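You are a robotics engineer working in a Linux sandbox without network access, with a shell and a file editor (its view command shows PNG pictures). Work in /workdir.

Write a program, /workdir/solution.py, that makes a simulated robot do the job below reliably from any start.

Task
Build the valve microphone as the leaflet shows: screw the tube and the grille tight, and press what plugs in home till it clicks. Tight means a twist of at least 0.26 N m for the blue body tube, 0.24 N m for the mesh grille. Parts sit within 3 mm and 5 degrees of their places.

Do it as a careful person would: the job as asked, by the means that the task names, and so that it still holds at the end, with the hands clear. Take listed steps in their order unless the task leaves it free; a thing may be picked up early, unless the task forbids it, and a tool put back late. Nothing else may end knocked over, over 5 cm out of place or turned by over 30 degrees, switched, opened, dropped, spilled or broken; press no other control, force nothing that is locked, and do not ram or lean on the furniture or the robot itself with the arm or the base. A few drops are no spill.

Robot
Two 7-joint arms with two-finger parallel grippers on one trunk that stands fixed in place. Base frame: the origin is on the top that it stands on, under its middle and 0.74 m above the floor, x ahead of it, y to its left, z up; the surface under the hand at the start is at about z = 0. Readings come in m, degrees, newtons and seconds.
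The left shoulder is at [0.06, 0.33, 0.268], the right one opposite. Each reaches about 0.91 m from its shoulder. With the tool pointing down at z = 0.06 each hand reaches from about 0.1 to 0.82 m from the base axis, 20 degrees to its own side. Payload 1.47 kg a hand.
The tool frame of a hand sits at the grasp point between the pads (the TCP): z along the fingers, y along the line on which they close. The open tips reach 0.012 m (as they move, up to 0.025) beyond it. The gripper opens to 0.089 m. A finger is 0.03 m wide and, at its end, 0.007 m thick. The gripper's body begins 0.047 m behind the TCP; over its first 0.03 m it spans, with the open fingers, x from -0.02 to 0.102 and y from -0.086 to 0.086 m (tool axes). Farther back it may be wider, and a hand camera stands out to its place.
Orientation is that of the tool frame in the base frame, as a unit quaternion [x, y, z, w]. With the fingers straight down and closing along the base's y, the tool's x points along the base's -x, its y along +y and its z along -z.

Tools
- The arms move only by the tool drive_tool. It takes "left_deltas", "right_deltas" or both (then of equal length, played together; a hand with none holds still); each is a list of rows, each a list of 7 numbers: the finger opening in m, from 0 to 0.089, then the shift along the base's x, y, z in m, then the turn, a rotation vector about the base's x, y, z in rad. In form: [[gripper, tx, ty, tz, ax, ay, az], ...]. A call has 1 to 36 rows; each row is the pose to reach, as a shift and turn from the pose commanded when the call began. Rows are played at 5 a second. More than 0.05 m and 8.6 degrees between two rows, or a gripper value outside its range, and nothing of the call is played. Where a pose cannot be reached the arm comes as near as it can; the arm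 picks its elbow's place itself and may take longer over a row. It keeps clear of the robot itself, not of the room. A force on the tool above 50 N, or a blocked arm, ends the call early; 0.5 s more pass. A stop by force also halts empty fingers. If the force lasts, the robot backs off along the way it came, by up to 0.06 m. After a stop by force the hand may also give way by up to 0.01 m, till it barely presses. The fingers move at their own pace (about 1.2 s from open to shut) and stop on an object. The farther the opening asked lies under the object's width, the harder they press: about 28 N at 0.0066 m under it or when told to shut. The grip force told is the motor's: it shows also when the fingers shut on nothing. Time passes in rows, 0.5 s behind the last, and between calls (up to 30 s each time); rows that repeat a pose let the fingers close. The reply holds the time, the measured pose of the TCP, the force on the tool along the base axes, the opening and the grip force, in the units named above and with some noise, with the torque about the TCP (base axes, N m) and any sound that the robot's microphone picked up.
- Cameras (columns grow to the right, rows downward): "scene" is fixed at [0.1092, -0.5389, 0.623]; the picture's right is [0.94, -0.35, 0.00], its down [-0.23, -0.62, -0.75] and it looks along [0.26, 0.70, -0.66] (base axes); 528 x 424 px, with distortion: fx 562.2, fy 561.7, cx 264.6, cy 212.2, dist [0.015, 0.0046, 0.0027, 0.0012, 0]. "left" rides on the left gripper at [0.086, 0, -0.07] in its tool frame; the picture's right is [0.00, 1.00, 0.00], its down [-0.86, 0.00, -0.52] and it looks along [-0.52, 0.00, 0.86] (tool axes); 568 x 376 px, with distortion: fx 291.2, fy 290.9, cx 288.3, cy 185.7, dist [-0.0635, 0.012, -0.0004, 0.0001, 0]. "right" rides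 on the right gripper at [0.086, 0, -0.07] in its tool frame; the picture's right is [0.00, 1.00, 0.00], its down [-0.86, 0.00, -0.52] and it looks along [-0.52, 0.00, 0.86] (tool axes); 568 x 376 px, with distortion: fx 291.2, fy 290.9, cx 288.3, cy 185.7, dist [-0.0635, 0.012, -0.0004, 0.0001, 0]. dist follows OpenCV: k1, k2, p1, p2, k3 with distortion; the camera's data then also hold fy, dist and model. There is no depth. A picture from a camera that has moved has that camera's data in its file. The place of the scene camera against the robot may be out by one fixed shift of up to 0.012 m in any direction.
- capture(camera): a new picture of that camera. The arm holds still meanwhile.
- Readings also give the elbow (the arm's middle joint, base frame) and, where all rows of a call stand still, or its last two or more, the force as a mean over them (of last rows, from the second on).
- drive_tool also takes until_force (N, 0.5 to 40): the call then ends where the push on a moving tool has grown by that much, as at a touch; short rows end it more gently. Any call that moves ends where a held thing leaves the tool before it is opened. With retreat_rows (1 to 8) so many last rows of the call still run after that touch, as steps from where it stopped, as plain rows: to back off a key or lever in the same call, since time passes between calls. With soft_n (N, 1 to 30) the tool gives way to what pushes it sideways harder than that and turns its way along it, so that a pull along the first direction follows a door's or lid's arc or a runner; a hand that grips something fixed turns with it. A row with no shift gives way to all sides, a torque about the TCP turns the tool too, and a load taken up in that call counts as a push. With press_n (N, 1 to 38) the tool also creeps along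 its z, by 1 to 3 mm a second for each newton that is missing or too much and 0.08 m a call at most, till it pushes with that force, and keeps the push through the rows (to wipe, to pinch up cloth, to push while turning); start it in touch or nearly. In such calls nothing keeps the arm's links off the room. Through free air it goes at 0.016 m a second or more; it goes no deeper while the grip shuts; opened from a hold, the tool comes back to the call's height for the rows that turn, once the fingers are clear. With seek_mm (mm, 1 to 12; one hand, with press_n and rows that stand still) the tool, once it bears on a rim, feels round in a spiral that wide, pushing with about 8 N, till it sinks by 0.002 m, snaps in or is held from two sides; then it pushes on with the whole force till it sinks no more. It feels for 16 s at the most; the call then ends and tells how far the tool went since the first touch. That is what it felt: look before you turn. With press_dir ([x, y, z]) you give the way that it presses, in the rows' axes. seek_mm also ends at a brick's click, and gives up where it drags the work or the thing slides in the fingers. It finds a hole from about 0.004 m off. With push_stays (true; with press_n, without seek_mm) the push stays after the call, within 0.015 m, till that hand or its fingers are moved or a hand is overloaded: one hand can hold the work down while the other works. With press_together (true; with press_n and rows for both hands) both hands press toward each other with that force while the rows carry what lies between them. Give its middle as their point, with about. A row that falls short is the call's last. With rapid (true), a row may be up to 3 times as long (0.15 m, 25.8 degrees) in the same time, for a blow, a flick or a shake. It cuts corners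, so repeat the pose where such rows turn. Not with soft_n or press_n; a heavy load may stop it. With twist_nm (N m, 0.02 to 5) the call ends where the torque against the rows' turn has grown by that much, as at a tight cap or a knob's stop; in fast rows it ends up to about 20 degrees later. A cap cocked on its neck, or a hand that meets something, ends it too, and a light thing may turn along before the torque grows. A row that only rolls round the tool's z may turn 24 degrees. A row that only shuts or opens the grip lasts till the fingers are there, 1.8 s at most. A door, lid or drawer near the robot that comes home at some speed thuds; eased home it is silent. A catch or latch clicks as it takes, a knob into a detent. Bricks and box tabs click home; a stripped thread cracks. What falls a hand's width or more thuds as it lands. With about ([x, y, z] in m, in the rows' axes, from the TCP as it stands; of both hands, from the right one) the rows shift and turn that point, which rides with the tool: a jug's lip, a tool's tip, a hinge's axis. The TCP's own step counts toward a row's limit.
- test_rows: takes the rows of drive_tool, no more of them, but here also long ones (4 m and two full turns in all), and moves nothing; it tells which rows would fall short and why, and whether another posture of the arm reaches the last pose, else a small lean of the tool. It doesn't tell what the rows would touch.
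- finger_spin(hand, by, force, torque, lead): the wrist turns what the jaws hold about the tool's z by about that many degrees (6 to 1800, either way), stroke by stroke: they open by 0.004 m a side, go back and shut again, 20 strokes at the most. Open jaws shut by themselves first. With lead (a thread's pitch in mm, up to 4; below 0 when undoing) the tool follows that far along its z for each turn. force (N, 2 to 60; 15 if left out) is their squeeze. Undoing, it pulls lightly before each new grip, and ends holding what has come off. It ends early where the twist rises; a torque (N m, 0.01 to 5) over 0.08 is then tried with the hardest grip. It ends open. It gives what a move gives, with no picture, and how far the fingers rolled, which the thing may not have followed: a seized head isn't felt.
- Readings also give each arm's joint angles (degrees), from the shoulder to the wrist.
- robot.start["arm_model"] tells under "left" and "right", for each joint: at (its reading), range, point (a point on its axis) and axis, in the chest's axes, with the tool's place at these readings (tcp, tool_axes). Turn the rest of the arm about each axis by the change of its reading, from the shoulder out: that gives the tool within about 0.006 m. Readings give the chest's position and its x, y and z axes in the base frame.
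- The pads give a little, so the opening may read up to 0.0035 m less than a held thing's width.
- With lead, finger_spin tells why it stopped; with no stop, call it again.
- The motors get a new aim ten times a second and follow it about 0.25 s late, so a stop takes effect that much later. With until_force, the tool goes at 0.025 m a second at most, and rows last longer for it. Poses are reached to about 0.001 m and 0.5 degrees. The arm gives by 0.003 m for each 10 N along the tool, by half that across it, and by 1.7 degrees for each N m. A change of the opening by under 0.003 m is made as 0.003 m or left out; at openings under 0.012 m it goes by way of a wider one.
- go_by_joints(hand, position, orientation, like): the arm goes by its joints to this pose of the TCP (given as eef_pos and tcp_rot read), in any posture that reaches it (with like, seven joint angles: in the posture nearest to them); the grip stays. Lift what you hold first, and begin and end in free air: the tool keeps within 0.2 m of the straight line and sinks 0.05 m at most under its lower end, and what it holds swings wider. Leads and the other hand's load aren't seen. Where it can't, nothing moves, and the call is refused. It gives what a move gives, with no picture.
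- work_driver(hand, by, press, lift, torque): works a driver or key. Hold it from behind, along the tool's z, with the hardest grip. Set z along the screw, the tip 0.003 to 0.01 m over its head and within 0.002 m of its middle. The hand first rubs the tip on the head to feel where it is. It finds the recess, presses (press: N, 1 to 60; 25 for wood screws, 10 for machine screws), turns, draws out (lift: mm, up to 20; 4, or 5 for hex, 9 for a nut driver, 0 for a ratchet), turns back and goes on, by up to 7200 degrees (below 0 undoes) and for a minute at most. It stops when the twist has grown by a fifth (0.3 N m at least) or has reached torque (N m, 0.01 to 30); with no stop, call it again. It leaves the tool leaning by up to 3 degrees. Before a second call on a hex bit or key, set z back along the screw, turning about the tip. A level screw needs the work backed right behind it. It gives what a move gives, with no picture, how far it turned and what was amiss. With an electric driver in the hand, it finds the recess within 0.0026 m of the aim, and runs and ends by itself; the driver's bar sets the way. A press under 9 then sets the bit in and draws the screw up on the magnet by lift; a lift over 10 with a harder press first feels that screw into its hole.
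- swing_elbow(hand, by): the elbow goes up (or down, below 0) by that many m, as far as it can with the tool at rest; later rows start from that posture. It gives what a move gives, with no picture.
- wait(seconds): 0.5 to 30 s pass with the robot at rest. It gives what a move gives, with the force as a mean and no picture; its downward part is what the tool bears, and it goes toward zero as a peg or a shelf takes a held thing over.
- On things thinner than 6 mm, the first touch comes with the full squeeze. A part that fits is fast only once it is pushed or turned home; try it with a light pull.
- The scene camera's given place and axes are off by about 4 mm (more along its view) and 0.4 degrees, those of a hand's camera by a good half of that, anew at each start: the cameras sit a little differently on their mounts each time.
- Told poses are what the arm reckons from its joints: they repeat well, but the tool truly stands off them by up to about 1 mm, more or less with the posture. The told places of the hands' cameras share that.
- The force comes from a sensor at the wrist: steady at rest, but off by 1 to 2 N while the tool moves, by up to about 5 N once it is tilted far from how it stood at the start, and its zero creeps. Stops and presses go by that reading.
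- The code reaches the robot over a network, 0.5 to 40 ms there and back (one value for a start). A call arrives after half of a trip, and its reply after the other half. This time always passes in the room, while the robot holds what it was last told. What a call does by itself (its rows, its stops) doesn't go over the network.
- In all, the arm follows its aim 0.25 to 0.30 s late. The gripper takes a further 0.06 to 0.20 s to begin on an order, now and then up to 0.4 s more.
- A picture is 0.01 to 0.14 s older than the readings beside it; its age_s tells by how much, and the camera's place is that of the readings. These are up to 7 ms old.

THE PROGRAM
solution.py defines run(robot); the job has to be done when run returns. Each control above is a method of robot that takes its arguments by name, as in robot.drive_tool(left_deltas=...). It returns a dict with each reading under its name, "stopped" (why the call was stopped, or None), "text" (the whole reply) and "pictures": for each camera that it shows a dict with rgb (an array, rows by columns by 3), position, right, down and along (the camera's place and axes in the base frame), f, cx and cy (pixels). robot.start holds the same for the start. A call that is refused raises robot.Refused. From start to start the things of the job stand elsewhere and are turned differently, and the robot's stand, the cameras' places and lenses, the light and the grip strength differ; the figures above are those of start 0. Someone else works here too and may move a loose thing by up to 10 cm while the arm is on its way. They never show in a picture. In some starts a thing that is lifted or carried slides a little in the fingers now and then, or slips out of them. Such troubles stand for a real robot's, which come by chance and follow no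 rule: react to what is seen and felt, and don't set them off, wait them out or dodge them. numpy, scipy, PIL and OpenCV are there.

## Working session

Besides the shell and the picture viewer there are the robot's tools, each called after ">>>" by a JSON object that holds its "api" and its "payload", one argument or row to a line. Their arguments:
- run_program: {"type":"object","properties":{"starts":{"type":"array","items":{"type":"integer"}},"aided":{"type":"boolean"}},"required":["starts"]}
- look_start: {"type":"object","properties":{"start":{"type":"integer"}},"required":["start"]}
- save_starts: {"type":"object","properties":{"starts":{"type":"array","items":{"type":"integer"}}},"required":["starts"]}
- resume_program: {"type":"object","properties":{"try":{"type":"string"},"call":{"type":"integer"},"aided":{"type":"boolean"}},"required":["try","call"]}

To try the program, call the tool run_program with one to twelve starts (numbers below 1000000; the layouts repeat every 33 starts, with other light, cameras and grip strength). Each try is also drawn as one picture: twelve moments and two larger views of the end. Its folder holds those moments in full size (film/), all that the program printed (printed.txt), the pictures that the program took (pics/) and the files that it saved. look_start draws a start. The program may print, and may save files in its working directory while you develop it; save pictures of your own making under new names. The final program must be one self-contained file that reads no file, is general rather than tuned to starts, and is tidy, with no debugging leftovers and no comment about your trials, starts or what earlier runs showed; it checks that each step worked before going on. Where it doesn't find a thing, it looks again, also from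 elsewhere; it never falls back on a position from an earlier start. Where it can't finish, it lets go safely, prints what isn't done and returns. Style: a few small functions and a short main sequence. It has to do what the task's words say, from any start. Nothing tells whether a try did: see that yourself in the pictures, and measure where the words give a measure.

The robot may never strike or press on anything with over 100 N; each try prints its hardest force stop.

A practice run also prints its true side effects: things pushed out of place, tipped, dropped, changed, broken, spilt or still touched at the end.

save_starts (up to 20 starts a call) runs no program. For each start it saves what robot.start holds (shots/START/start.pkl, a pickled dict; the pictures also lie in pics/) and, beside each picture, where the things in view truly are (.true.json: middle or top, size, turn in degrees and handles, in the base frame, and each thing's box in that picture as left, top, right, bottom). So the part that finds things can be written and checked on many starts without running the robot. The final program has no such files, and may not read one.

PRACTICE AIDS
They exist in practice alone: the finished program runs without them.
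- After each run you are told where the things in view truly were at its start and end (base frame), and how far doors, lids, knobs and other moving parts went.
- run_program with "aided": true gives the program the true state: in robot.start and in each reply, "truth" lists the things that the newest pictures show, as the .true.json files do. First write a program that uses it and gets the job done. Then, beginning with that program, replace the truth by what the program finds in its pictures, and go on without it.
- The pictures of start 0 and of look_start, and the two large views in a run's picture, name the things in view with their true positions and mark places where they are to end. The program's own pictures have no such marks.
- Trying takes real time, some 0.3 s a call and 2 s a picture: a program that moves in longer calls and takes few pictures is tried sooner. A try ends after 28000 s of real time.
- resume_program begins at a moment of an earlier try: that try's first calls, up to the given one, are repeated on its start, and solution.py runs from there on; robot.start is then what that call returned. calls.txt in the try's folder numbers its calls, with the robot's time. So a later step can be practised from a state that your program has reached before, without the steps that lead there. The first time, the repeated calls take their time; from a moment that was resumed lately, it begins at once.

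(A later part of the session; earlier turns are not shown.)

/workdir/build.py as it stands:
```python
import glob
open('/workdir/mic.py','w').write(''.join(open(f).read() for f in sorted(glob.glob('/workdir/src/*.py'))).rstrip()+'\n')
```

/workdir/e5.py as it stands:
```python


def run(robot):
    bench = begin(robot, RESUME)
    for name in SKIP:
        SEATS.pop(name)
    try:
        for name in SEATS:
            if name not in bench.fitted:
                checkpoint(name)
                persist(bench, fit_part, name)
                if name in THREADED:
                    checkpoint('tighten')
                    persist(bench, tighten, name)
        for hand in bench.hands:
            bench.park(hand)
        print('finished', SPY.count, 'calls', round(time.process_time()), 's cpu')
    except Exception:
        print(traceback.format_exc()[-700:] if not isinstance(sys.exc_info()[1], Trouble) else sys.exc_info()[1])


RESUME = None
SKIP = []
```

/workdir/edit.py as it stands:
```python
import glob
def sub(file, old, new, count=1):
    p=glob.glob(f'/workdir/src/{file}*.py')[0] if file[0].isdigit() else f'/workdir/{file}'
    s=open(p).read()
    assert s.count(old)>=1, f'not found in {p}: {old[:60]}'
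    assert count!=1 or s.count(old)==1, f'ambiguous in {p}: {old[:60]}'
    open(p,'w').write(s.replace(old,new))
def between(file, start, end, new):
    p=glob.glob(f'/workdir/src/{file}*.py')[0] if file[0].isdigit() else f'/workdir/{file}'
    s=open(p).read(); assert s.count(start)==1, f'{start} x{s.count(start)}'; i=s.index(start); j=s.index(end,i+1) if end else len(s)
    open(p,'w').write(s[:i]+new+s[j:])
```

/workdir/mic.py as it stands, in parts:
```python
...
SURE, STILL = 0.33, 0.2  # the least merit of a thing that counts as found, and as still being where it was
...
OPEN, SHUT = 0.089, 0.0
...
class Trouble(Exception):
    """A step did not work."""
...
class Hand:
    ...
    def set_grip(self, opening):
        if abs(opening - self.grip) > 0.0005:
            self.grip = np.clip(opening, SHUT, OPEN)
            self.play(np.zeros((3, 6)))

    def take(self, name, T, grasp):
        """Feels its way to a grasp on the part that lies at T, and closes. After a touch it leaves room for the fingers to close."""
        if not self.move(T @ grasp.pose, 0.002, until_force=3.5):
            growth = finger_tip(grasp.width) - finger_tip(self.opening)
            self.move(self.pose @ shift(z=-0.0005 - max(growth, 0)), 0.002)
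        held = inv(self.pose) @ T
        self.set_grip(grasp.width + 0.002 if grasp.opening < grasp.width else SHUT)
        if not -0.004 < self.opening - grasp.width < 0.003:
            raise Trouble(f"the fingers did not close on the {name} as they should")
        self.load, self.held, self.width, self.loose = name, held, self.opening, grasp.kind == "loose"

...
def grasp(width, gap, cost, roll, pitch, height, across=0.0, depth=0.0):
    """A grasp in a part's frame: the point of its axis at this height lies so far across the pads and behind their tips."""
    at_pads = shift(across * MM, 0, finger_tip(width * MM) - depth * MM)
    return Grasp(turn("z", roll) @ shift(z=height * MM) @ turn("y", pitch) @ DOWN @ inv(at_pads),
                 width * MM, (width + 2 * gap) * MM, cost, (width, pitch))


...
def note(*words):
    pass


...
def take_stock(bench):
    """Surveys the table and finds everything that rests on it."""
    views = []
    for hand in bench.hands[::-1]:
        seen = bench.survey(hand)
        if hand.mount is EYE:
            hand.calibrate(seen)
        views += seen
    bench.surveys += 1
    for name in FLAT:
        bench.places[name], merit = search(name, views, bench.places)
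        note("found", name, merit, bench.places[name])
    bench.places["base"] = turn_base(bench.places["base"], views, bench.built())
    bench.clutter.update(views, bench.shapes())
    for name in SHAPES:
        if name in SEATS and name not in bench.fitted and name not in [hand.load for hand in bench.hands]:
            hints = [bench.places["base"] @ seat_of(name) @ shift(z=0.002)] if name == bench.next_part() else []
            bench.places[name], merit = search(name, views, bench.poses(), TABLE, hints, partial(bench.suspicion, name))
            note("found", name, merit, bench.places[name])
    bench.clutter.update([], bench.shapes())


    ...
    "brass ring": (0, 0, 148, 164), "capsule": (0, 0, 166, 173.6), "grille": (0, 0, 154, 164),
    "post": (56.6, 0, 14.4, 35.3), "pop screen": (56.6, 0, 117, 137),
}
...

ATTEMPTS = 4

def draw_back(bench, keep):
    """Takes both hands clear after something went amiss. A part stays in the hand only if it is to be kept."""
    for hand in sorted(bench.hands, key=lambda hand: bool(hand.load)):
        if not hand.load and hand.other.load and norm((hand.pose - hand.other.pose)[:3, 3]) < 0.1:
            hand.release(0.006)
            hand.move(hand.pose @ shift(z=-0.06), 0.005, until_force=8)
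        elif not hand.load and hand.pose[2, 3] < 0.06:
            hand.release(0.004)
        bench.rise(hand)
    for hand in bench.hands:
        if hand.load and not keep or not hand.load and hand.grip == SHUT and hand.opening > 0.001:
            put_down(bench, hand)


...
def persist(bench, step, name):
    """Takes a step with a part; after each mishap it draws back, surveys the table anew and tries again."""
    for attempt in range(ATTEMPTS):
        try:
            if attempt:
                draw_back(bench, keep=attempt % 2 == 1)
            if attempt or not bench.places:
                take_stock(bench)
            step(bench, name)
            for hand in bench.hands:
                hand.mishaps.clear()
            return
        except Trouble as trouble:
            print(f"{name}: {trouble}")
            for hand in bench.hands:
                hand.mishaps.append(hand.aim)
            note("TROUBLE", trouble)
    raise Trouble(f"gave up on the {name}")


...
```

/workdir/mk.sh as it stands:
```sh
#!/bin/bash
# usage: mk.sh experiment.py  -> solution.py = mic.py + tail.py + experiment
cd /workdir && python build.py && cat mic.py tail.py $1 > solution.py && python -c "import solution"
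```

```bash
cd /workdir && cat src/40_finding.py && grep -n "def refit" -A22 src/30_vision.py
```

```text
# ---------------------------------------------------------------- finding things

RANDOM = np.random.default_rng(0)
SURE, STILL = 0.33, 0.2  # the least merit of a thing that counts as found, and as still being where it was
TABLE = np.array([[0.10, -0.66], [0.56, 0.72]])
BOARDS = ("beige board", "purple board")
FLAT = BOARDS + ("base",)


@cache
def surface(name, glass=True):
    """Points on a thing's outside, and for each the number of the shape that it lies on."""
    shapes = [s for s in SHAPES[name] if glass or s.paint != "glass"]
    patches = [skin(s, max(0.0015, s.half.max() / 12)) for s in shapes]
    points, owner = np.concatenate(patches), np.repeat(np.arange(len(shapes)), [len(p) for p in patches])
    outside = Solid(shapes).distance(points) > -0.00005
    return points[outside], owner[outside]


@cache
def resting(name, way):
    """The pose of a thing that stands (way 0), lies (1) or stands on its head (2) with its middle over the origin."""
    T = turn("y", 90 * way)
    points = apply(T, surface(name)[0])
    return shift(*-(points.min(0) + points.max(0))[:2] / 2, -points[:, 2].min()) @ T


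@cache
def probes(name, way):
    """Pairs of a point that shows on a resting thing and a point in the air beside it, and the shapes that they belong to."""
    T, (points, owner) = resting(name, way), surface(name, glass=False)
    points, shapes = apply(T, points), placed(SHAPES[name][:owner.max() + 1], T)
    seen = ~Solid(shapes).hides(points, RANDOM.normal([0, 0, 0.4], 0.12, points.shape))
    area = np.array([max(0.0015, s.half.max() / 12) ** 2 for s in shapes]) * np.bincount(owner, seen)
    weight = seen * np.sqrt(area)[owner] / np.bincount(owner, seen).clip(1)[owner]
    on = RANDOM.choice(len(points), 90, p=weight / weight.sum())
    on[:8] = RANDOM.choice(np.flatnonzero(seen & (owner == area.argmax())), 8)
    painted = np.flatnonzero(np.array([s.paint != "wood" for s in shapes])[owner])
    around = RANDOM.uniform(points.min(0) - 0.01, points.max(0) + 0.01, (20000, 3))
    gap, nearest = KDTree(points[painted, :2]).query(around[:, :2])
    around[:, 2] = np.minimum(points[painted[nearest], 2], points[seen, 2].mean())
    beside = np.flatnonzero((np.abs(gap - 0.0065) < 0.003) & (Solid(shapes).distance(around) > 0.001))[:90]
    return apply(inv(T), np.stack([points[on], around[beside]], axis=1)), np.c_[owner[on], owner[painted[nearest[beside]]]]


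def colour_match(name, way, poses, views, count=None):
    """For each pose, from -1 to 1: how much more the thing's paints show on it than beside it."""
    points, owner = (x[:count] for x in probes(name, way))
    points = apply(poses.astype(np.float32), np.float32(points).reshape(-1, 3))
    total, seen, least = np.zeros((3,) + points.shape[:2], np.float32)
    for view in views:
        row, column = view.indices(points)
        like = np.array([view.likeness(s.paint) for s in SHAPES[name]])[owner.ravel(), row, column]
        shown = ~view.blind[row, column]
        total, seen, least = total + like * shown, seen + shown, np.maximum(least, (1 - like) * shown)
    on, beside = (total - 0.5 * seen) / np.maximum(seen, 1), least - 0.5 * (seen > 0)
    return on[:, ::2].mean(1) + beside[:, 1::2].mean(1) * (count is None or count > 2)


def guesses(name, way, views, area):
    """The few poses in this area at which a resting thing best suits the colours, found by a narrowing random search."""
    loose = name not in FLAT
    size = np.ptp(surface(name)[0], axis=0).max()
    spread = np.array([0.002 + size / 20, 0.002 + size / 20, 0.003 * loose, 0.3, 0.12 * loose, 0.12 * loose])

    def poses(x):
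        T = np.tile(EYE, (len(x), 1, 1))
        T[:, :3, :3], T[:, :3, 3] = Rotation.from_euler("ZYX", x[:, 3:]).as_matrix(), x[:, :3]
        return T @ resting(name, way)

    def best(x, keep, count=None):
        merit = colour_match(name, way, poses(x), views, count) - ((x[:, 2] - 0.005 * loose) / 0.045) ** 2 - 0.3 * (x[:, 4:] ** 2).sum(1)
        return x[np.argsort(-merit)[:keep]]

    def thinned(x, apart, keep):
        close = norm(x[:, None, :2] - x[:, :2], axis=2) < apart
        return x[np.tril(close, -1).sum(1) < keep]

    count = int(np.ptp(area, axis=0).prod() * (3e5 if loose else 3e4)) + 2000
    x = RANDOM.uniform(np.r_[area[0], 0, 0, 0, 0], np.r_[area[1], 0.009 * loose, 2 * np.pi, 0, 0], (count, 6))
    x = best(best(best(x, count // 6, 2), count // 60 + 200, 10), 300)
    for width in (1.2, 1, 1, 0.7, 0.5, 0.4, 0.25):
        x = thinned(x, 0.03, 8)[:40]
        young = np.repeat(x, 16, axis=0)
        young += width * spread * RANDOM.normal(size=young.shape)
        young[::4, 3] += RANDOM.integers(1, 4, len(young) // 4) * np.pi / 2 * (width > 0.4)
        x = best(np.r_[x, young], 300)
    return poses(thinned(x, 0.03, 1)[:3])


def board_guess(name, views):
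    """The pose, roughly square to the robot, at which a board's top has most of its colour on it and least around it."""
    top, cell = next(s for s in SHAPES[name] if s.paint != "wood"), 0.004
    cells = np.moveaxis(np.mgrid[0:0.7:cell, -0.8:0.8:cell, 0.009:1], 0, -1)[:, :, 0]
    total, seen = np.zeros((2,) + cells.shape[:2])
    for view in views:
        at = view.indices(cells)
        total, seen = total + view.likeness(top.paint)[at] * ~view.blind[at], seen + ~view.blind[at]
    window = np.moveaxis(np.mgrid[-48:49, -48:49, 0:1], 0, -1)[:, :, 0] * cell
    yaws = range(-40, 41, 2)
    beyond = np.array([(np.abs(apply(turn("z", -yaw), window)) - top.half).max(2) for yaw in yaws])
    covers = np.array([cv2.filter2D(total / seen.clip(1), -1, kernel) for kernel in 2.0 * (beyond < 0) - (beyond < 0.025)])
    k, i, j = np.unravel_index(covers.argmax(), covers.shape)
    return shift(*cells[i, j, :2]) @ turn("z", yaws[k])


def ways(name):
    return (0,) if name in FLAT or "ring" in name else (0, 1, 2) if name in ("tube", "grille") else (0, 1)


def way_of(T):
    return int(np.round(np.arccos(np.clip(T[2, 2], -1, 1)) / (np.pi / 2)))


def has_moved(name, old, new):
    """Whether a thing's middle, or a point 3 cm along its axis, is more than a few mm from where it was."""
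    ends = middle_of(SHAPES[name]) + np.c_[[0, 0.03 * ("ring" not in name)]] * UP
    return norm(apply(new, ends) - apply(old, ends), axis=1).max() > 0.007


def shapes_of(poses, but=()):
    return [s for name, T in poses.items() if name not in but for s in placed(SHAPES[name], T)]


def holder(name, known):
    """The pose of a part that stands in its holder, if it has one on a known board."""
    board, x, y = HOLDERS.get(name, (None, 0, 0))
    return known[board] @ shift(x * MM, y * MM, 0.009) if board in known else None


def settle(name, T, views, known):
    """Fits a thing that rests near T, among the known ones, to the views. Gives its pose and a merit from 0 to 1."""
    views = [v for v in views if v.shows(v.project(apply(T, middle_of(SHAPES[name])[None])), -20)[0]]
    others, stand = shapes_of(known, [name]), holder(name, known)
    if not views:
        return T, 0.0
    if name in FLAT:
        T, found = fit(SHAPES[name], T, views, (4, 4, 0.3, 0, 0, 6), tall(others))
    elif stand is not None and way_of(T) == 0 and norm((T - stand)[:3, 3]) < 0.007:
        stand, _ = fit(SHAPES[name] + placed(board_of(name, known), inv(stand)), stand, views, (1.5, 1.5, 0.5, 0, 0, 0.5), tall(others), (5, 3))
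        T, found = fit(SHAPES[name], stand, views, (0.5, 0.5, 0.3, 0.7, 0.7, 3), tall(others) + board_of(name, known), (3, 2))
        return T, 1.3 * merit_of(name, T, views, found)
    else:
        T, found = fit(SHAPES[name], T, views, (3, 3, 3, 6, 6, 6), tall(others), ties=support(name, T, others))
    return T, merit_of(name, T, views, found) * (0.8 if stand is not None and way_of(T) == 0 else 1)


def board_of(name, known):
    return placed(SHAPES[HOLDERS[name][0]], known[HOLDERS[name][0]])


def merit_of(name, T, views, found):
    """Joins the share of a thing's edges found with how well its colours match."""
    return np.sqrt(found * max(0.3 * found + 0.7 * colour_match(name, way_of(T), T[None], views)[0], 0))


def support(name, T, others):
    """A function of a thing's pose that is zero where the thing touches something on every side of its middle."""
    points = surface(name)[0]
    offsets = (points - middle_of(SHAPES[name])) @ T[:3, :3].T
    level = frame([0, 0, 0], UP, T[:3, 2] + 0.1 * T[:3, 0])[:3, :2]
    sides = np.r_[level.T, -level.T] @ offsets.T > -0.002
    solid = Solid(list(others) + [bar("wood", 4000, 4000, -50, 0)])

    def gaps(pose):
        return np.where(sides, solid.distance(apply(pose, points)), 1).min(1) / 0.0006

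    return gaps


def tall(shapes):
    return [s for s in shapes if s.pose[2, 3] + s.half.max() * (s.half[2] > 0.006) > 0.025]


def either_way(name, T, views, known):
    """Like settle, for a thing that may also be there end for end or, if it is the capsule, with its stem any way."""
    T, merit = settle(name, T, views, known)
    middle = shift(*middle_of(SHAPES[name]))
    turns = (range(45, 360, 45) if name == "capsule" else (180,)) if 2 - way_of(T) in ways(name) else ()
    others = [settle(name, T @ middle @ turn("x", degrees) @ inv(middle), views, known) for degrees in turns]
    return max([(T, merit)] + [other for other in others if other[1] > merit + 0.02], key=lambda result: result[1])


def search(name, views, known, area=TABLE, hints=(), suspicion=lambda T: 0):
    """The pose and merit of a thing that rests in its holder, in this area, where it was or at one of the hints."""
    if name in BOARDS:
        return settle(name, board_guess(name, views), views, known)
    views = [view.without(tall(shapes_of(known, [name]))) for view in views]
    results = [settle(name, T, views, known) for T in [holder(name, known)] if T is not None]
    if not results or results[0][1] < SURE:
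        options = [(colour_match(name, way, T[None], views)[0] - suspicion(T), T) for way in ways(name) for T in guesses(name, way, views, area)]
        options.sort(key=lambda option: -option[0])
        poses = [T for match, T in options[:4] if match > options[0][0] - 0.25] + [known.get(name), *hints]
        results += [either_way(name, T, views, known) for T in poses if T is not None]
    return max(results, key=lambda result: result[1] - suspicion(result[0]))


def turn_base(T, views, built):
    """The pose of the base, which stands near T and bears these shapes, from all the ways that it may be turned."""
    views = [v for v in views if v.shows(v.project(T[None, :3, 3] + 0.05 * UP), 20)[0]]
    if not views:
        return T
    plain = [s for s in built if s.round and norm(s.pose[:2, 3]) < 0.005]
    marks = [s for s in built if not s.round or norm(s.pose[:2, 3]) >= 0.005]
    T, _ = fit(plain, T, views, (4, 4, 0.3, 0, 0, 0))

    def merit(pose):
        contrast = np.concatenate([Sight(v, marks, inv(v.pose) @ pose, v.fingers + placed(plain, T), 2).contrast.max(1) for v in views])
        return (contrast ** 2 / (contrast ** 2 + 0.04)).sum() / (len(contrast) + 5)

    return fit(built, max((T @ turn("z", yaw) for yaw in range(0, 360, 4)), key=merit), views, (2, 2, 0.3, 0, 0, 3), reaches=(4, 2))[0]
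224:def refit(shapes, T, views, doubt, others=()):
225-    """Like fit, for a thing that may also have moved by several times the doubt."""
226-    near = fit(shapes, T, views, doubt, others)
227-    far = fit(shapes, T, views, np.multiply(doubt, np.where(np.array(doubt) > 1, 4, 1)), others, (26, 12, 6, 3, 2))
228-    return far if far[1] > 1.3 * near[1] + 0.03 else near
229-
230-
231-def spans(*doubts):
232-    return np.concatenate([np.r_[np.array(d[:3]) * MM, np.radians(d[3:])] for d in doubts]) + 1e-7
233-
234-
235-def middle_of(shapes):
236-    return np.average([s.pose[:3, 3] for s in shapes], axis=0, weights=[s.half.prod() for s in shapes])
237-
238-
```

```bash
cd /workdir && rm -rf src_ctx8 && cp -r src src_ctx8 && python - <<'E'
from edit import *
sub('80','"pop screen": (56.6, 0, 117, 137)','"pop screen": (56.6, 0, 124.4, 139.4)')
sub('70','''        note("found", name, merit, bench.places[name])
    bench.places["base"] = turn_base''','''        note("found", name, merit, bench.places[name])
    if merit < STILL:
        raise Trouble("the base doesn't show")
    bench.places["base"] = turn_base''')
sub('50','self.set_grip(grasp.width + 0.002 if grasp.opening < grasp.width else SHUT)','self.set_grip(grasp.width + (0.002 if grasp.opening < grasp.width else -0.011))')
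sub('90','not hand.load and hand.grip == SHUT and hand.opening > 0.001','not hand.load and hand.opening > hand.grip + 0.002')
sub('90','keep=attempt % 2 == 1','keep=attempt % 3 > 0')
sub('90','ATTEMPTS = 4','ATTEMPTS = 5')
E
grep -n "SHUT" src/*.py | cut -c1-200; cat src/60_bench.py
```

```text
src/50_robot.py:5:OPEN, SHUT = 0.089, 0.0
src/50_robot.py:186:            self.grip = np.clip(opening, SHUT, OPEN)


# ---------------------------------------------------------------- the work place

MAST = [bar("black", 240, 80, 0, 160), bar("black", 290, 110, 0, 900, at=(-80, 0))]
COMPUTER = [bar("black", 400, 500, 0, 480, at=(-260, -700))]
WALLS = [bar("black", 3000, 3000, 0, 900, (1310, 1840)), bar("black", 600, 2000, 760, 900, at=(700, 0))]
PARKED = np.radians([-55, 0, 0, 100, 0, 80, 0])
LEVERS = np.array([0.6, 0.6, 0.4, 0.45, 0.25, 0.25, 0.1])  # about how far each joint moves the hand, in m for each radian


class Clutter:
    """Room kept over all that isn't bare table: as high as a basket at its edge, and as high as the leaflet toward the back."""

    CORNER, CELL, COUNTS = np.array([0.0, -0.9, 0.0]), 0.01, np.array([80, 180, 40])

    def __init__(self):
        self.cells = np.moveaxis(np.indices(self.COUNTS), 0, -1)[:, :, 0] * self.CELL + self.CORNER
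        self.bare = self.cells[..., 0] < 0.17
        self.update([], MAST)

    def update(self, views, shapes):
        for view in views:
            tone = cv2.blur(view.colours, (5, 5)) - WOOD
            wood = (np.abs(tone) < [0.12, 0.15, 1.0]).all(2) & (tone[..., 1] > -0.11 - 0.15 * tone[..., 2])
            self.bare |= (wood & ~view.blind)[view.indices(self.cells)] & (norm(self.cells - view.pose[:3, 3] * [1, 1, 0], axis=2) < 0.3)
        free = self.bare | (Solid(shapes).distance(self.cells + 0.01 * UP) < 0.02)
        free = cv2.morphologyEx(np.uint8(free), cv2.MORPH_CLOSE, np.ones((5, 5)))
        self.free = cv2.morphologyEx(free, cv2.MORPH_OPEN, np.ones((5, 5))) > 0
        depth = distance_transform_edt(~self.free, (self.CELL, 3 * self.CELL))
        height = np.minimum(0.07 + 1.5 * depth, np.interp(self.cells[..., 0], (0.4, 0.49), (0.1, 0.28))) * ~self.free
        taken = np.arange(self.COUNTS[2]) * self.CELL < height[..., None]
        self.room = (distance_transform_edt(~taken) - distance_transform_edt(taken) + taken - 1) * self.CELL

    def distance(self, points):
        return self.room[tuple(np.clip((points - self.CORNER) / self.CELL + 0.5, 0, self.COUNTS - 1).astype(int).T)]


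class Bench:
    """The two hands and all that is known of the table."""

    def __init__(self, robot):
        self.hands = left, right = Hand(robot, "left"), Hand(robot, "right")
        left.other, right.other = right, left
        self.places, self.fitted, self.clutter, self.surveys, self.missed = {}, {}, Clutter(), 0, []

    def poses(self):
        return self.places | {name: self.places["base"] @ T for name, T in self.fitted.items()}

    def next_part(self):
        return next((name for name in SEATS if name not in self.fitted), None)

    def built(self):
        """The shapes of the base and of all that is fitted to it, in the base's own frame."""
        return SHAPES["base"] + shapes_of(self.fitted)

    def shapes(self, but=()):
        return shapes_of(self.poses(), but)

    def suspicion(self, name, T):
        """How much less to trust a part that seems to be deep in the clutter, where it was looked for in vain, or not where it was."""
        cluttered = self.clutter.distance(np.array([[*T[:2, 3], 0.12]]))[0] < 0
        misses = sum(part == name and norm((T - place)[:3, 3]) < 0.03 for part, place in self.missed)
        return 0.3 * cluttered + 0.15 * misses - 0.1 * (name in self.places and not has_moved(name, self.places[name], T))

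    def room(self, hand, points, but=(), more=()):
        """How far each point of this hand or its arm is from the table, the things on it and the robot, as far as 0.1 m."""
        own, other = (h.arm.points[0, :2] / MM for h in (hand, hand.other))
        groups = [[rod("white", 150, 0, 330, at=own)], [rod("white", 130, 0, 330, at=other), rod("white", 260, 170, 360, at=other)],
                  MAST, COMPUTER, WALLS, more] + [placed(SHAPES[n], T) for n, T in self.poses().items() if n not in but]
        flat = points.reshape(-1, 3)
        room = np.minimum(flat[:, 2].clip(max=0.1), self.clutter.distance(flat))
        for shapes in filter(len, groups):
            middles = np.array([s.pose[:3, 3] for s in shapes])
            reach = np.array([np.abs(s.pose[:3, :3]) @ s.half for s in shapes]) + 0.1
            near = np.arange(len(flat))
            for axis, (low, high) in enumerate(zip((middles - reach).min(0), (middles + reach).max(0))):
                near = near[np.abs(flat[near, axis] - (low + high) / 2) < (high - low) / 2]
            room[near] = np.minimum(room[near], Solid(shapes).distance(flat[near]))
        return room.reshape(points.shape[:-1])

    def effort(self, hand, poses, opening, backs=(0,), but=(), more=(), way=None, spare=0.0):
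        """A cost for each pose of the tool, reached from so far back along it: for lack of room and for a strained arm."""
        joints, cost = hand.arm.solve(poses)
        cost += crowding(self.room(hand, hand.arm.balls(joints), but, more) - 0.048, 0.035)
        ways = np.stack([backed(poses, back, way) for back in backs], axis=1)
        if backs[-1]:
            cost = np.maximum(cost, 0.7 * hand.arm.solve(ways[:, -1], joints)[1])
        millimetres = np.rint(np.broadcast_to(opening, len(poses)) / MM).astype(int)
        for size in np.unique(millimetres):
            chosen = (millimetres == size) & (cost < NEVER)
            if chosen.any():
                points, margin = cloud(size)
                cost[chosen] += crowding(self.room(hand, apply(ways[chosen], points) + 0.0015 * UP, but, more), margin + spare)
        unease = sum(5 * np.exp(-np.square(steps_to(T[None], poses) * [25, 25, 25, 2.5, 2.5, 2.5]).sum(1)) for T in hand.mishaps)
        return np.where(cost < RISKY, cost + unease, NEVER)

    def travel(self, hand, target, back=0.0, way=None):
        """Brings the tool through free air to so far behind the target, in the posture that suits the target."""
        hand.aim, goal = target, backed(target, back, way)
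        if not self._in_line(hand, goal, 0.1):
            joints = hand.arm.solve(goal[None], hand.arm.solve(target[None])[0])[0][0]
            if not self.swing(hand, self._outside(hand, goal, joints)[1]) and not self._in_line(hand, goal, 0.2):
                raise Trouble(f"the {hand.side} arm finds no way")
        if not hand.is_at(goal, 0.002):
            hand.glide(goal)
        if not hand.is_at(goal, 0.008):
            raise Trouble(f"the {hand.side} arm did not get where it should")

    def _in_line(self, hand, goal, within):
        """Whether the tool can go straight to this goal, in much the same posture, and on to its aim."""
        near, strain = hand.arm.solve(np.array([goal, hand.aim]), hand.joints)
        step = step_between(hand.pose, goal)
        room = self._tool_room(hand, np.array([nudge(hand.pose, share * step) for share in np.linspace(0, 1, 12)]))
        return (strain.max() < 120 * within and np.abs(near[0] - hand.joints).max() < 6 * within and norm(step[:3]) < within
                and room.min() > min(room[0], room[-1], 0.012) - 0.002)

    def _tool_room(self, hand, poses):
        """For each pose of the tool, the room that the gripper and its load have."""
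        return self.room(hand, apply(poses, hand.outside()), more=hand.other.shapes()).min(1)

    def _outside(self, hand, pose, joints):
        """The nearest pose straight behind or above this one at which the tool has room all round, and its posture."""
        backs = np.linspace(0, 0.12, 13)
        lines = np.array([backed(pose, back, way) for way in (None, UP) for back in backs])
        postures, strain = hand.arm.solve(lines, joints)
        room = np.where(strain < NEVER, self._tool_room(hand, lines), -1).reshape(2, -1)
        passable = np.minimum.accumulate(room, axis=1) > min(room[0, 0], 0.012) - 0.002
        best = np.where(passable, np.minimum(room, 0.022) - 0.1 * backs, -1).argmax()
        return lines[best], postures[best]

    def swing(self, hand, joints):
        """Takes the arm to this posture by a way that has room, and by another where the robot refuses that. Tells whether it got there."""
        out = self._outside(hand, hand.pose, hand.joints)[0]
        if not hand.is_at(out, 0.002):
            hand.glide(out)
        for _ in range(6):
            stops = self._route(hand, joints)
            if stops is None or all(hand.swing(stop) for stop in stops):
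                return stops is not None
        return False

    def _route(self, hand, joints):
        """The postures along a short and roomy way, from a random search that begins with the way back and with ways over the top."""
        ends = np.array([hand.joints, joints])
        raised = np.tile(hand.arm.chain(ends)[0], (7, 1, 1, 1))
        raised[..., 2, 3] = np.maximum(raised[..., 2, 3], np.c_[[0, 0.12, 0.17, 0.22, 0.27, 0.32, 0.38]])
        corners = hand.arm.solve(raised.reshape(-1, 4, 4), np.tile(ends, (7, 1)))[0].reshape(7, 2, 7)
        young = np.array([[ends[0], first, (first + last) / 2, last, ends[1]] for first, last in corners]
                         + [[ends[0], *hand.route[-2:0:-1], ends[1]]])
        routes, scores = np.zeros((0, 5, 7)), np.zeros((0, 3))
        for k, width in enumerate((0.35, 0.3, 0.2, 0.15, 0.1) * 5):
            routes, scores = np.r_[routes, young], np.r_[scores, self._weigh(hand, young)]
            order = np.argsort(scores.sum(1))
            _, risk, lack = scores[order[0]]
            if lack < (0.1 if k < 20 else 2.6) and (risk < 0.15 or k > 4):
                note("route", scores[order[0]], len(routes))
                route = hand.route = routes[order[0]]
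                steps = np.abs(np.diff(route, axis=0)) / ([0.7] * 6 + [1.6])
                return [stop for a, b, step in zip(route, route[1:], steps.max(1)) if step > 0.01
                        for stop in np.linspace(a, b, int(step) + 2)[1:]]
            young = np.repeat(routes[order[:4]], 6, axis=0)
            noise = RANDOM.normal(size=(24, 3, 7)) * (RANDOM.random((24, 3, 1)) < 0.6) * (RANDOM.random((24, 1, 7)) < 0.5)
            young[:, 1:-1] = np.clip(young[:, 1:-1] + width * noise * [1, 0.6, 0.3, 0.8, 1, 1.5, 2], *hand.arm.limits * 0.97)
        note("no route", scores[order[0]], np.degrees(ends))
        return None

    def _weigh(self, hand, routes):
        """For each route its length, a cost for passing close to things, and one for having too little room.

        Near its ends a point needs no more room than it has there."""
        marks = np.cumsum(norm(np.diff(routes, axis=1, prepend=routes[:, :1]) * LEVERS, axis=2) + 1e-9, axis=1)
        count = int(marks.max() / 0.025) + 8
        path = np.concatenate([np.transpose([np.interp(np.linspace(0, at[-1], count), at, joint) for joint in route.T])
                               for at, route in zip(marks, routes)])
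        own = sparse(hand.outside(), 0.015)
        points = np.concatenate([apply(hand.arm.chain(path)[0], own), hand.arm.balls(path)], axis=1).reshape(len(routes), count, -1, 3)
        room = self.room(hand, points, more=hand.other.body())
        room[..., len(own):] -= 0.036
        needed = np.minimum(*(room[:, [end]] + 0.2 * norm(points - points[:, [end]], axis=3) for end in (0, -1)))
        risk = np.square((np.minimum(needed, 0.05) - room).max(2).clip(0) / 0.012) + 100 * hand.arm.shunned(path).reshape(len(routes), -1)
        lack = (np.minimum(needed, 0.022) - 0.003 - room).max(2).clip(0)
        return np.c_[marks[:, -1], marks[:, -1] * risk.mean(1), 300 * lack.mean(1) + 100 * lack.max(1) + 2 * lack.any(1)]

    def park(self, hand):
        """Takes the hand out of the way, and first the other one if there is no room else."""
        def parked(h):
            return h.is_at(h.arm.chain(PARKED[None])[0][0], 0.03) or self.swing(h, PARKED)

        if not (parked(hand) or parked(hand.other) and parked(hand)):
            raise Trouble(f"the {hand.side} arm finds no way back")

    def survey(self, hand):
        """Pictures straight down on this hand's half of the table, each time with the fingers hiding something else."""
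        views = []
        self.park(hand.other)
        if not hand.load:
            hand.set_grip(OPEN)
        roll = (0, -40, 40)[self.surveys % 3] * hand.sign
        for y in (0.48, 0.29, 0.1):
            self.travel(hand, frame([0.31, hand.sign * y, 0.36], [0, 0, -1], [0, 1, 0]) @ turn("z", roll) @ inv(CAMERA))
            views.append(hand.look().without(hand.carried()))
        return views

    def rise(self, hand):
        """Lifts the hand straight up till it and its load are above all that stands near them."""
        own = np.concatenate([skin(s, 0.01) for s in hand.shapes()])
        things = np.concatenate([skin(s, 0.01) for s in self.shapes()] + [own * [1, 1, 0]])
        gap, nearest = KDTree(own[:, :2]).query(things[:, :2], 30, distance_upper_bound=0.02)
        height = (things[:, 2:] - np.r_[own[:, 2], 1][nearest]).max() + 0.015
        return height < 0 or hand.move(shift(z=min(height, 0.16)) @ hand.pose, 0.005, until_force=8)

    def vantage(self, hand, sights, wish, distances, slopes, screen, more=()):
        """Brings the camera to where it sees these points, from the direction that wish(directions) costs least.

        The shapes in screen are in the way of its sight, and those in more in the way of the hand."""
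        middle, more = sights.mean(0), hand.other.body() + list(more)
        cameras = np.array([shift(*middle) @ turn("z", bearing) @ turn("x", -90 - slope) @ shift(z=-distance) @ turn("z", roll) @ turn("x", aim)
                            for bearing, slope, distance, roll, aim in product(range(0, 360, 20), slopes, distances, (0, 90, 180, 270), (0, -18))])
        poses, rays = cameras @ inv(CAMERA), middle - cameras[:, :3, 3]
        screen = Solid([s for s in screen if s.paint != "glass"])

        def further(k):
            hidden = screen.hides(np.tile(sights, (len(k), 1)), np.repeat(cameras[k, :3, 3], len(sights), axis=0))
            return self.effort(hand, poses[k], hand.opening, (0, 0.03), more=more, spare=0.02) + 8 * hidden.reshape(len(k), -1).mean(1)

        best, cost = cheapest(10 * norm(rays, axis=1) + wish(unit(rays)) + 0.6 * poses[:, 2, 2], further)
        if best is None:
            raise Trouble(f"the {hand.side} camera finds no place to look from")
        note("vantage", hand.side, cost, cameras[best, :3, 3] - middle, screen.hides(sights, cameras[best, :3, 3]).mean())
        self.travel(hand, poses[best])


def backed(poses, back, way=None):
    """Tool poses drawn back along their own z, or else along the given way."""
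    return poses @ shift(z=-back) if way is None else shift(*back * np.asarray(way)) @ poses
```

```bash
cd /workdir && python - <<'E'
from edit import *
sub('90','hand.opening > hand.grip + 0.002','hand.opening > hand.grip + 0.004')
E
grep -h "found base" runs/03[0-4]*/log.txt | awk '{for(i=1;i<=NF;i++) if($i=="base"){print $(i+1); break}}' | sort -n | tr '\n' ' '; echo; grep -h -m2 "found base" runs/034_start1/log.txt | cut -c1-200; cat tail.py
```

```text
0.33 0.37 0.37 0.39 0.40 0.41 0.41 0.42 0.43 0.44 0.45 0.45 0.46 0.48 0.48 0.48 0.49 0.49 0.50 0.50 0.50 0.50 0.50 0.52 0.52 0.53 0.54 0.54 0.54 0.55 0.55 0.55 0.56 0.57 0.59 0.59 0.59 0.60 0.60 0.60 0.61 0.61 0.61 0.61 0.61 0.61 0.62 0.62 0.63 0.64 0.65 0.65 0.65 0.65 0.65 0.66 0.66 0.66 0.66 0.66 0.68 0.68 0.68 0.68 0.68 0.69 0.69 0.69 0.69 0.70 0.71 0.71 0.71 0.72 0.72 0.73 0.73 0.73 0.74 0.74 0.75 0.75 0.76 0.76 0.77 0.77 
found base 0.76 c=[364.6  62.1  41.9] tilt=0.0 TRUE [364.  62.  42.] tilt=0 yaw=3.0
found base 0.60 c=[364.4  62.4  41.7] tilt=0.2 TRUE [364.  62.  42.] tilt=0 yaw=3.0


# ================================================================ development only
import sys, pickle, time, os, traceback, json
np.set_printoptions(precision=2, suppress=True, linewidth=200)
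TN = {'transformer': 'copper transformer', 'capacitor': 'red capacitor', 'valve': 'glass valve', 'circuit board': 'circuit board', 'rubber ring': 'rubber ring', 'tube': 'blue body tube', 'brass ring': 'brass ring', 'capsule': 'gold capsule', 'grille': 'mesh grille', 'post': 'metal post', 'pop screen': 'pop screen', 'base': 'microphone base', 'beige board': 'beige parts board', 'purple board': 'purple parts board'}


class Spy:
    def __init__(self, robot, count=0):
        self.robot, self.start, self.Refused, self.count, self.truth, self.time, self.pics = robot, robot.start, robot.Refused, count, {}, 0, 0
        self.log = open('log.txt', 'w')

    def say(self, text):
        self.log.write(text + '\n'); self.log.flush()

    def __getattr__(self, control):
        def call(**a):
            brief = {k: (f'{len(v)}x' + str(np.array(v[-1]) * [1e3, 1e3, 1e3, 1e3, 57.3, 57.3, 57.3]) if 'deltas' in k else np.array(v) if isinstance(v, list) else v) for k, v in a.items() if k not in ('orientation', 'like', 'position')}
            try:
                r = getattr(self.robot, control)(**a)
            except self.robot.Refused as e:
                self.say(f'  #{self.count} REFUSED {control} {a.get("hand")} {np.round(a.get("like", 0))}: {e}'); raise
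            self.count += 1
            for t in r.get('truth', []):
                old, held = self.truth.get(t['name']), [TN[h.load] for h in BENCH.hands if h.load] + [TN.get(BENCH.next_part())] * any(h.load for h in BENCH.hands)
                if old and 'cassette' not in t['name'] and 'sock' not in t['name'] and t['name'] not in held and norm(np.subtract(old['centre'], t['centre'])) > 0.005:
                    self.say(f'MOVED {t["name"]} {np.array(old["centre"]) * 1000} -> {np.array(t["centre"]) * 1000} by #{self.count}')
                self.truth[t['name']] = t
            if control == 'capture':
                self.say(f'  #{self.count} capture {a["camera"]}'); return r
            if control == 'test_rows':
                return r
            side = a.get('hand') or ('left' if 'left_deltas' in a else 'right')
            self.time = r['time']
            extra = [l for l in r['text'].split('\n') if not l.startswith(('left_', 'right_', 'chest', 'time', 'stops so far', 'head pan', 'hardest press')) and 'joints allow' not in l]
            self.say(f'  #{self.count} t={r["time"]:.1f} {control} ' + ' '.join(f'{k}={v}' for k, v in brief.items()) + f' -> p={np.array(r[side + "_eef_pos"]) * 1000} F={np.array(r.get(side + "_mean force", r[side + "_force"]))} M={np.array(r[side + "_torque"])} w={r[side + "_opening"] * 1000:.1f} g={r[side + "_finger_force"]} '
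                     + (f'q={np.array(r[side + "_joint angles"]).round(0)} dq={np.abs(np.array(r[side + "_joint angles"]) - a["like"]).max():.0f} ' if control == 'go_by_joints' else '') + ' | '.join(extra))
            return r
        return call


def centre_of(name, T):
    p = surface(name)[0]
    return apply(T, ((p.min(0) + p.max(0)) / 2)[None])[0]


def note(*words):
    out, name = [], next((w for w in words if isinstance(w, str) and w in SHAPES), None)
    for w in words:
        if isinstance(w, np.ndarray) and w.shape == (4, 4) and name:
            out.append(f'c={(centre_of(name, w) * 1000).round(1)} tilt={np.degrees(np.arccos(np.clip(w[2, 2], -1, 1))):.1f}')
        else:
            out.append(f'{w:.2f}' if isinstance(w, (float, np.floating)) else str(w))
    t = SPY.truth.get(TN.get(name))
    if t and any(isinstance(w, np.ndarray) and w.shape == (4, 4) for w in words):
        out.append(f'TRUE {np.array(t["centre"]) * 1000} tilt={t["tilt"]} yaw={t["yaw"]}')
    SPY.say(' '.join(out))


_look = Hand.look


def look(self):
    view = _look(self)
    pickle.dump(dict(rgb=np.uint8(view.rgb.clip(0, 255)), pose=view.pose, side=self.side, tool=self.pose, opening=self.opening, load=self.load, held=self.held, other=[tuple(s) for s in self.other.shapes()],
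                     places=BENCH.poses(), truth=dict(SPY.truth), mount=self.mount, cast=self.cast, focal=view.focal, centre=view.centre, dist=view.dist), open(f'view{SPY.count:04d}.pkl', 'wb'))
    return view


Hand.look = look


def checkpoint(label):
    state = dict(places=BENCH.places, fitted=BENCH.fitted, bare=BENCH.clutter.bare, count=SPY.count, start={k: v for k, v in FIRST.items() if k != 'truth'},
                 hands=[{k: v for k, v in h.__dict__.items() if k not in ('robot', 'other', 'arm')} for h in BENCH.hands])
    pickle.dump(state, open(f'state{SPY.count}.pkl', 'wb'))
    SPY.say(f'== CHECKPOINT {SPY.count} {label} cpu={time.process_time():.0f}')


def begin(robot, resume=None):
    global SPY, BENCH, FIRST
    SPY = Spy(robot)
    if resume:
        state = pickle.load(open(resume, 'rb'))
        SPY.count, now, SPY.start = state['count'], robot.start, state['start']
    FIRST = SPY.start
    BENCH = Bench(SPY)
    if resume:
        BENCH.places, BENCH.fitted, BENCH.clutter.bare, BENCH.surveys = state['places'], state['fitted'], state['bare'], 1
        BENCH.clutter.update([], BENCH.shapes())
        for h, d in zip(BENCH.hands, state['hands']):
            h.__dict__.update(d)
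    return BENCH
```

```bash
cd /workdir && ./mk.sh e5.py
```

```text
(no output)
```

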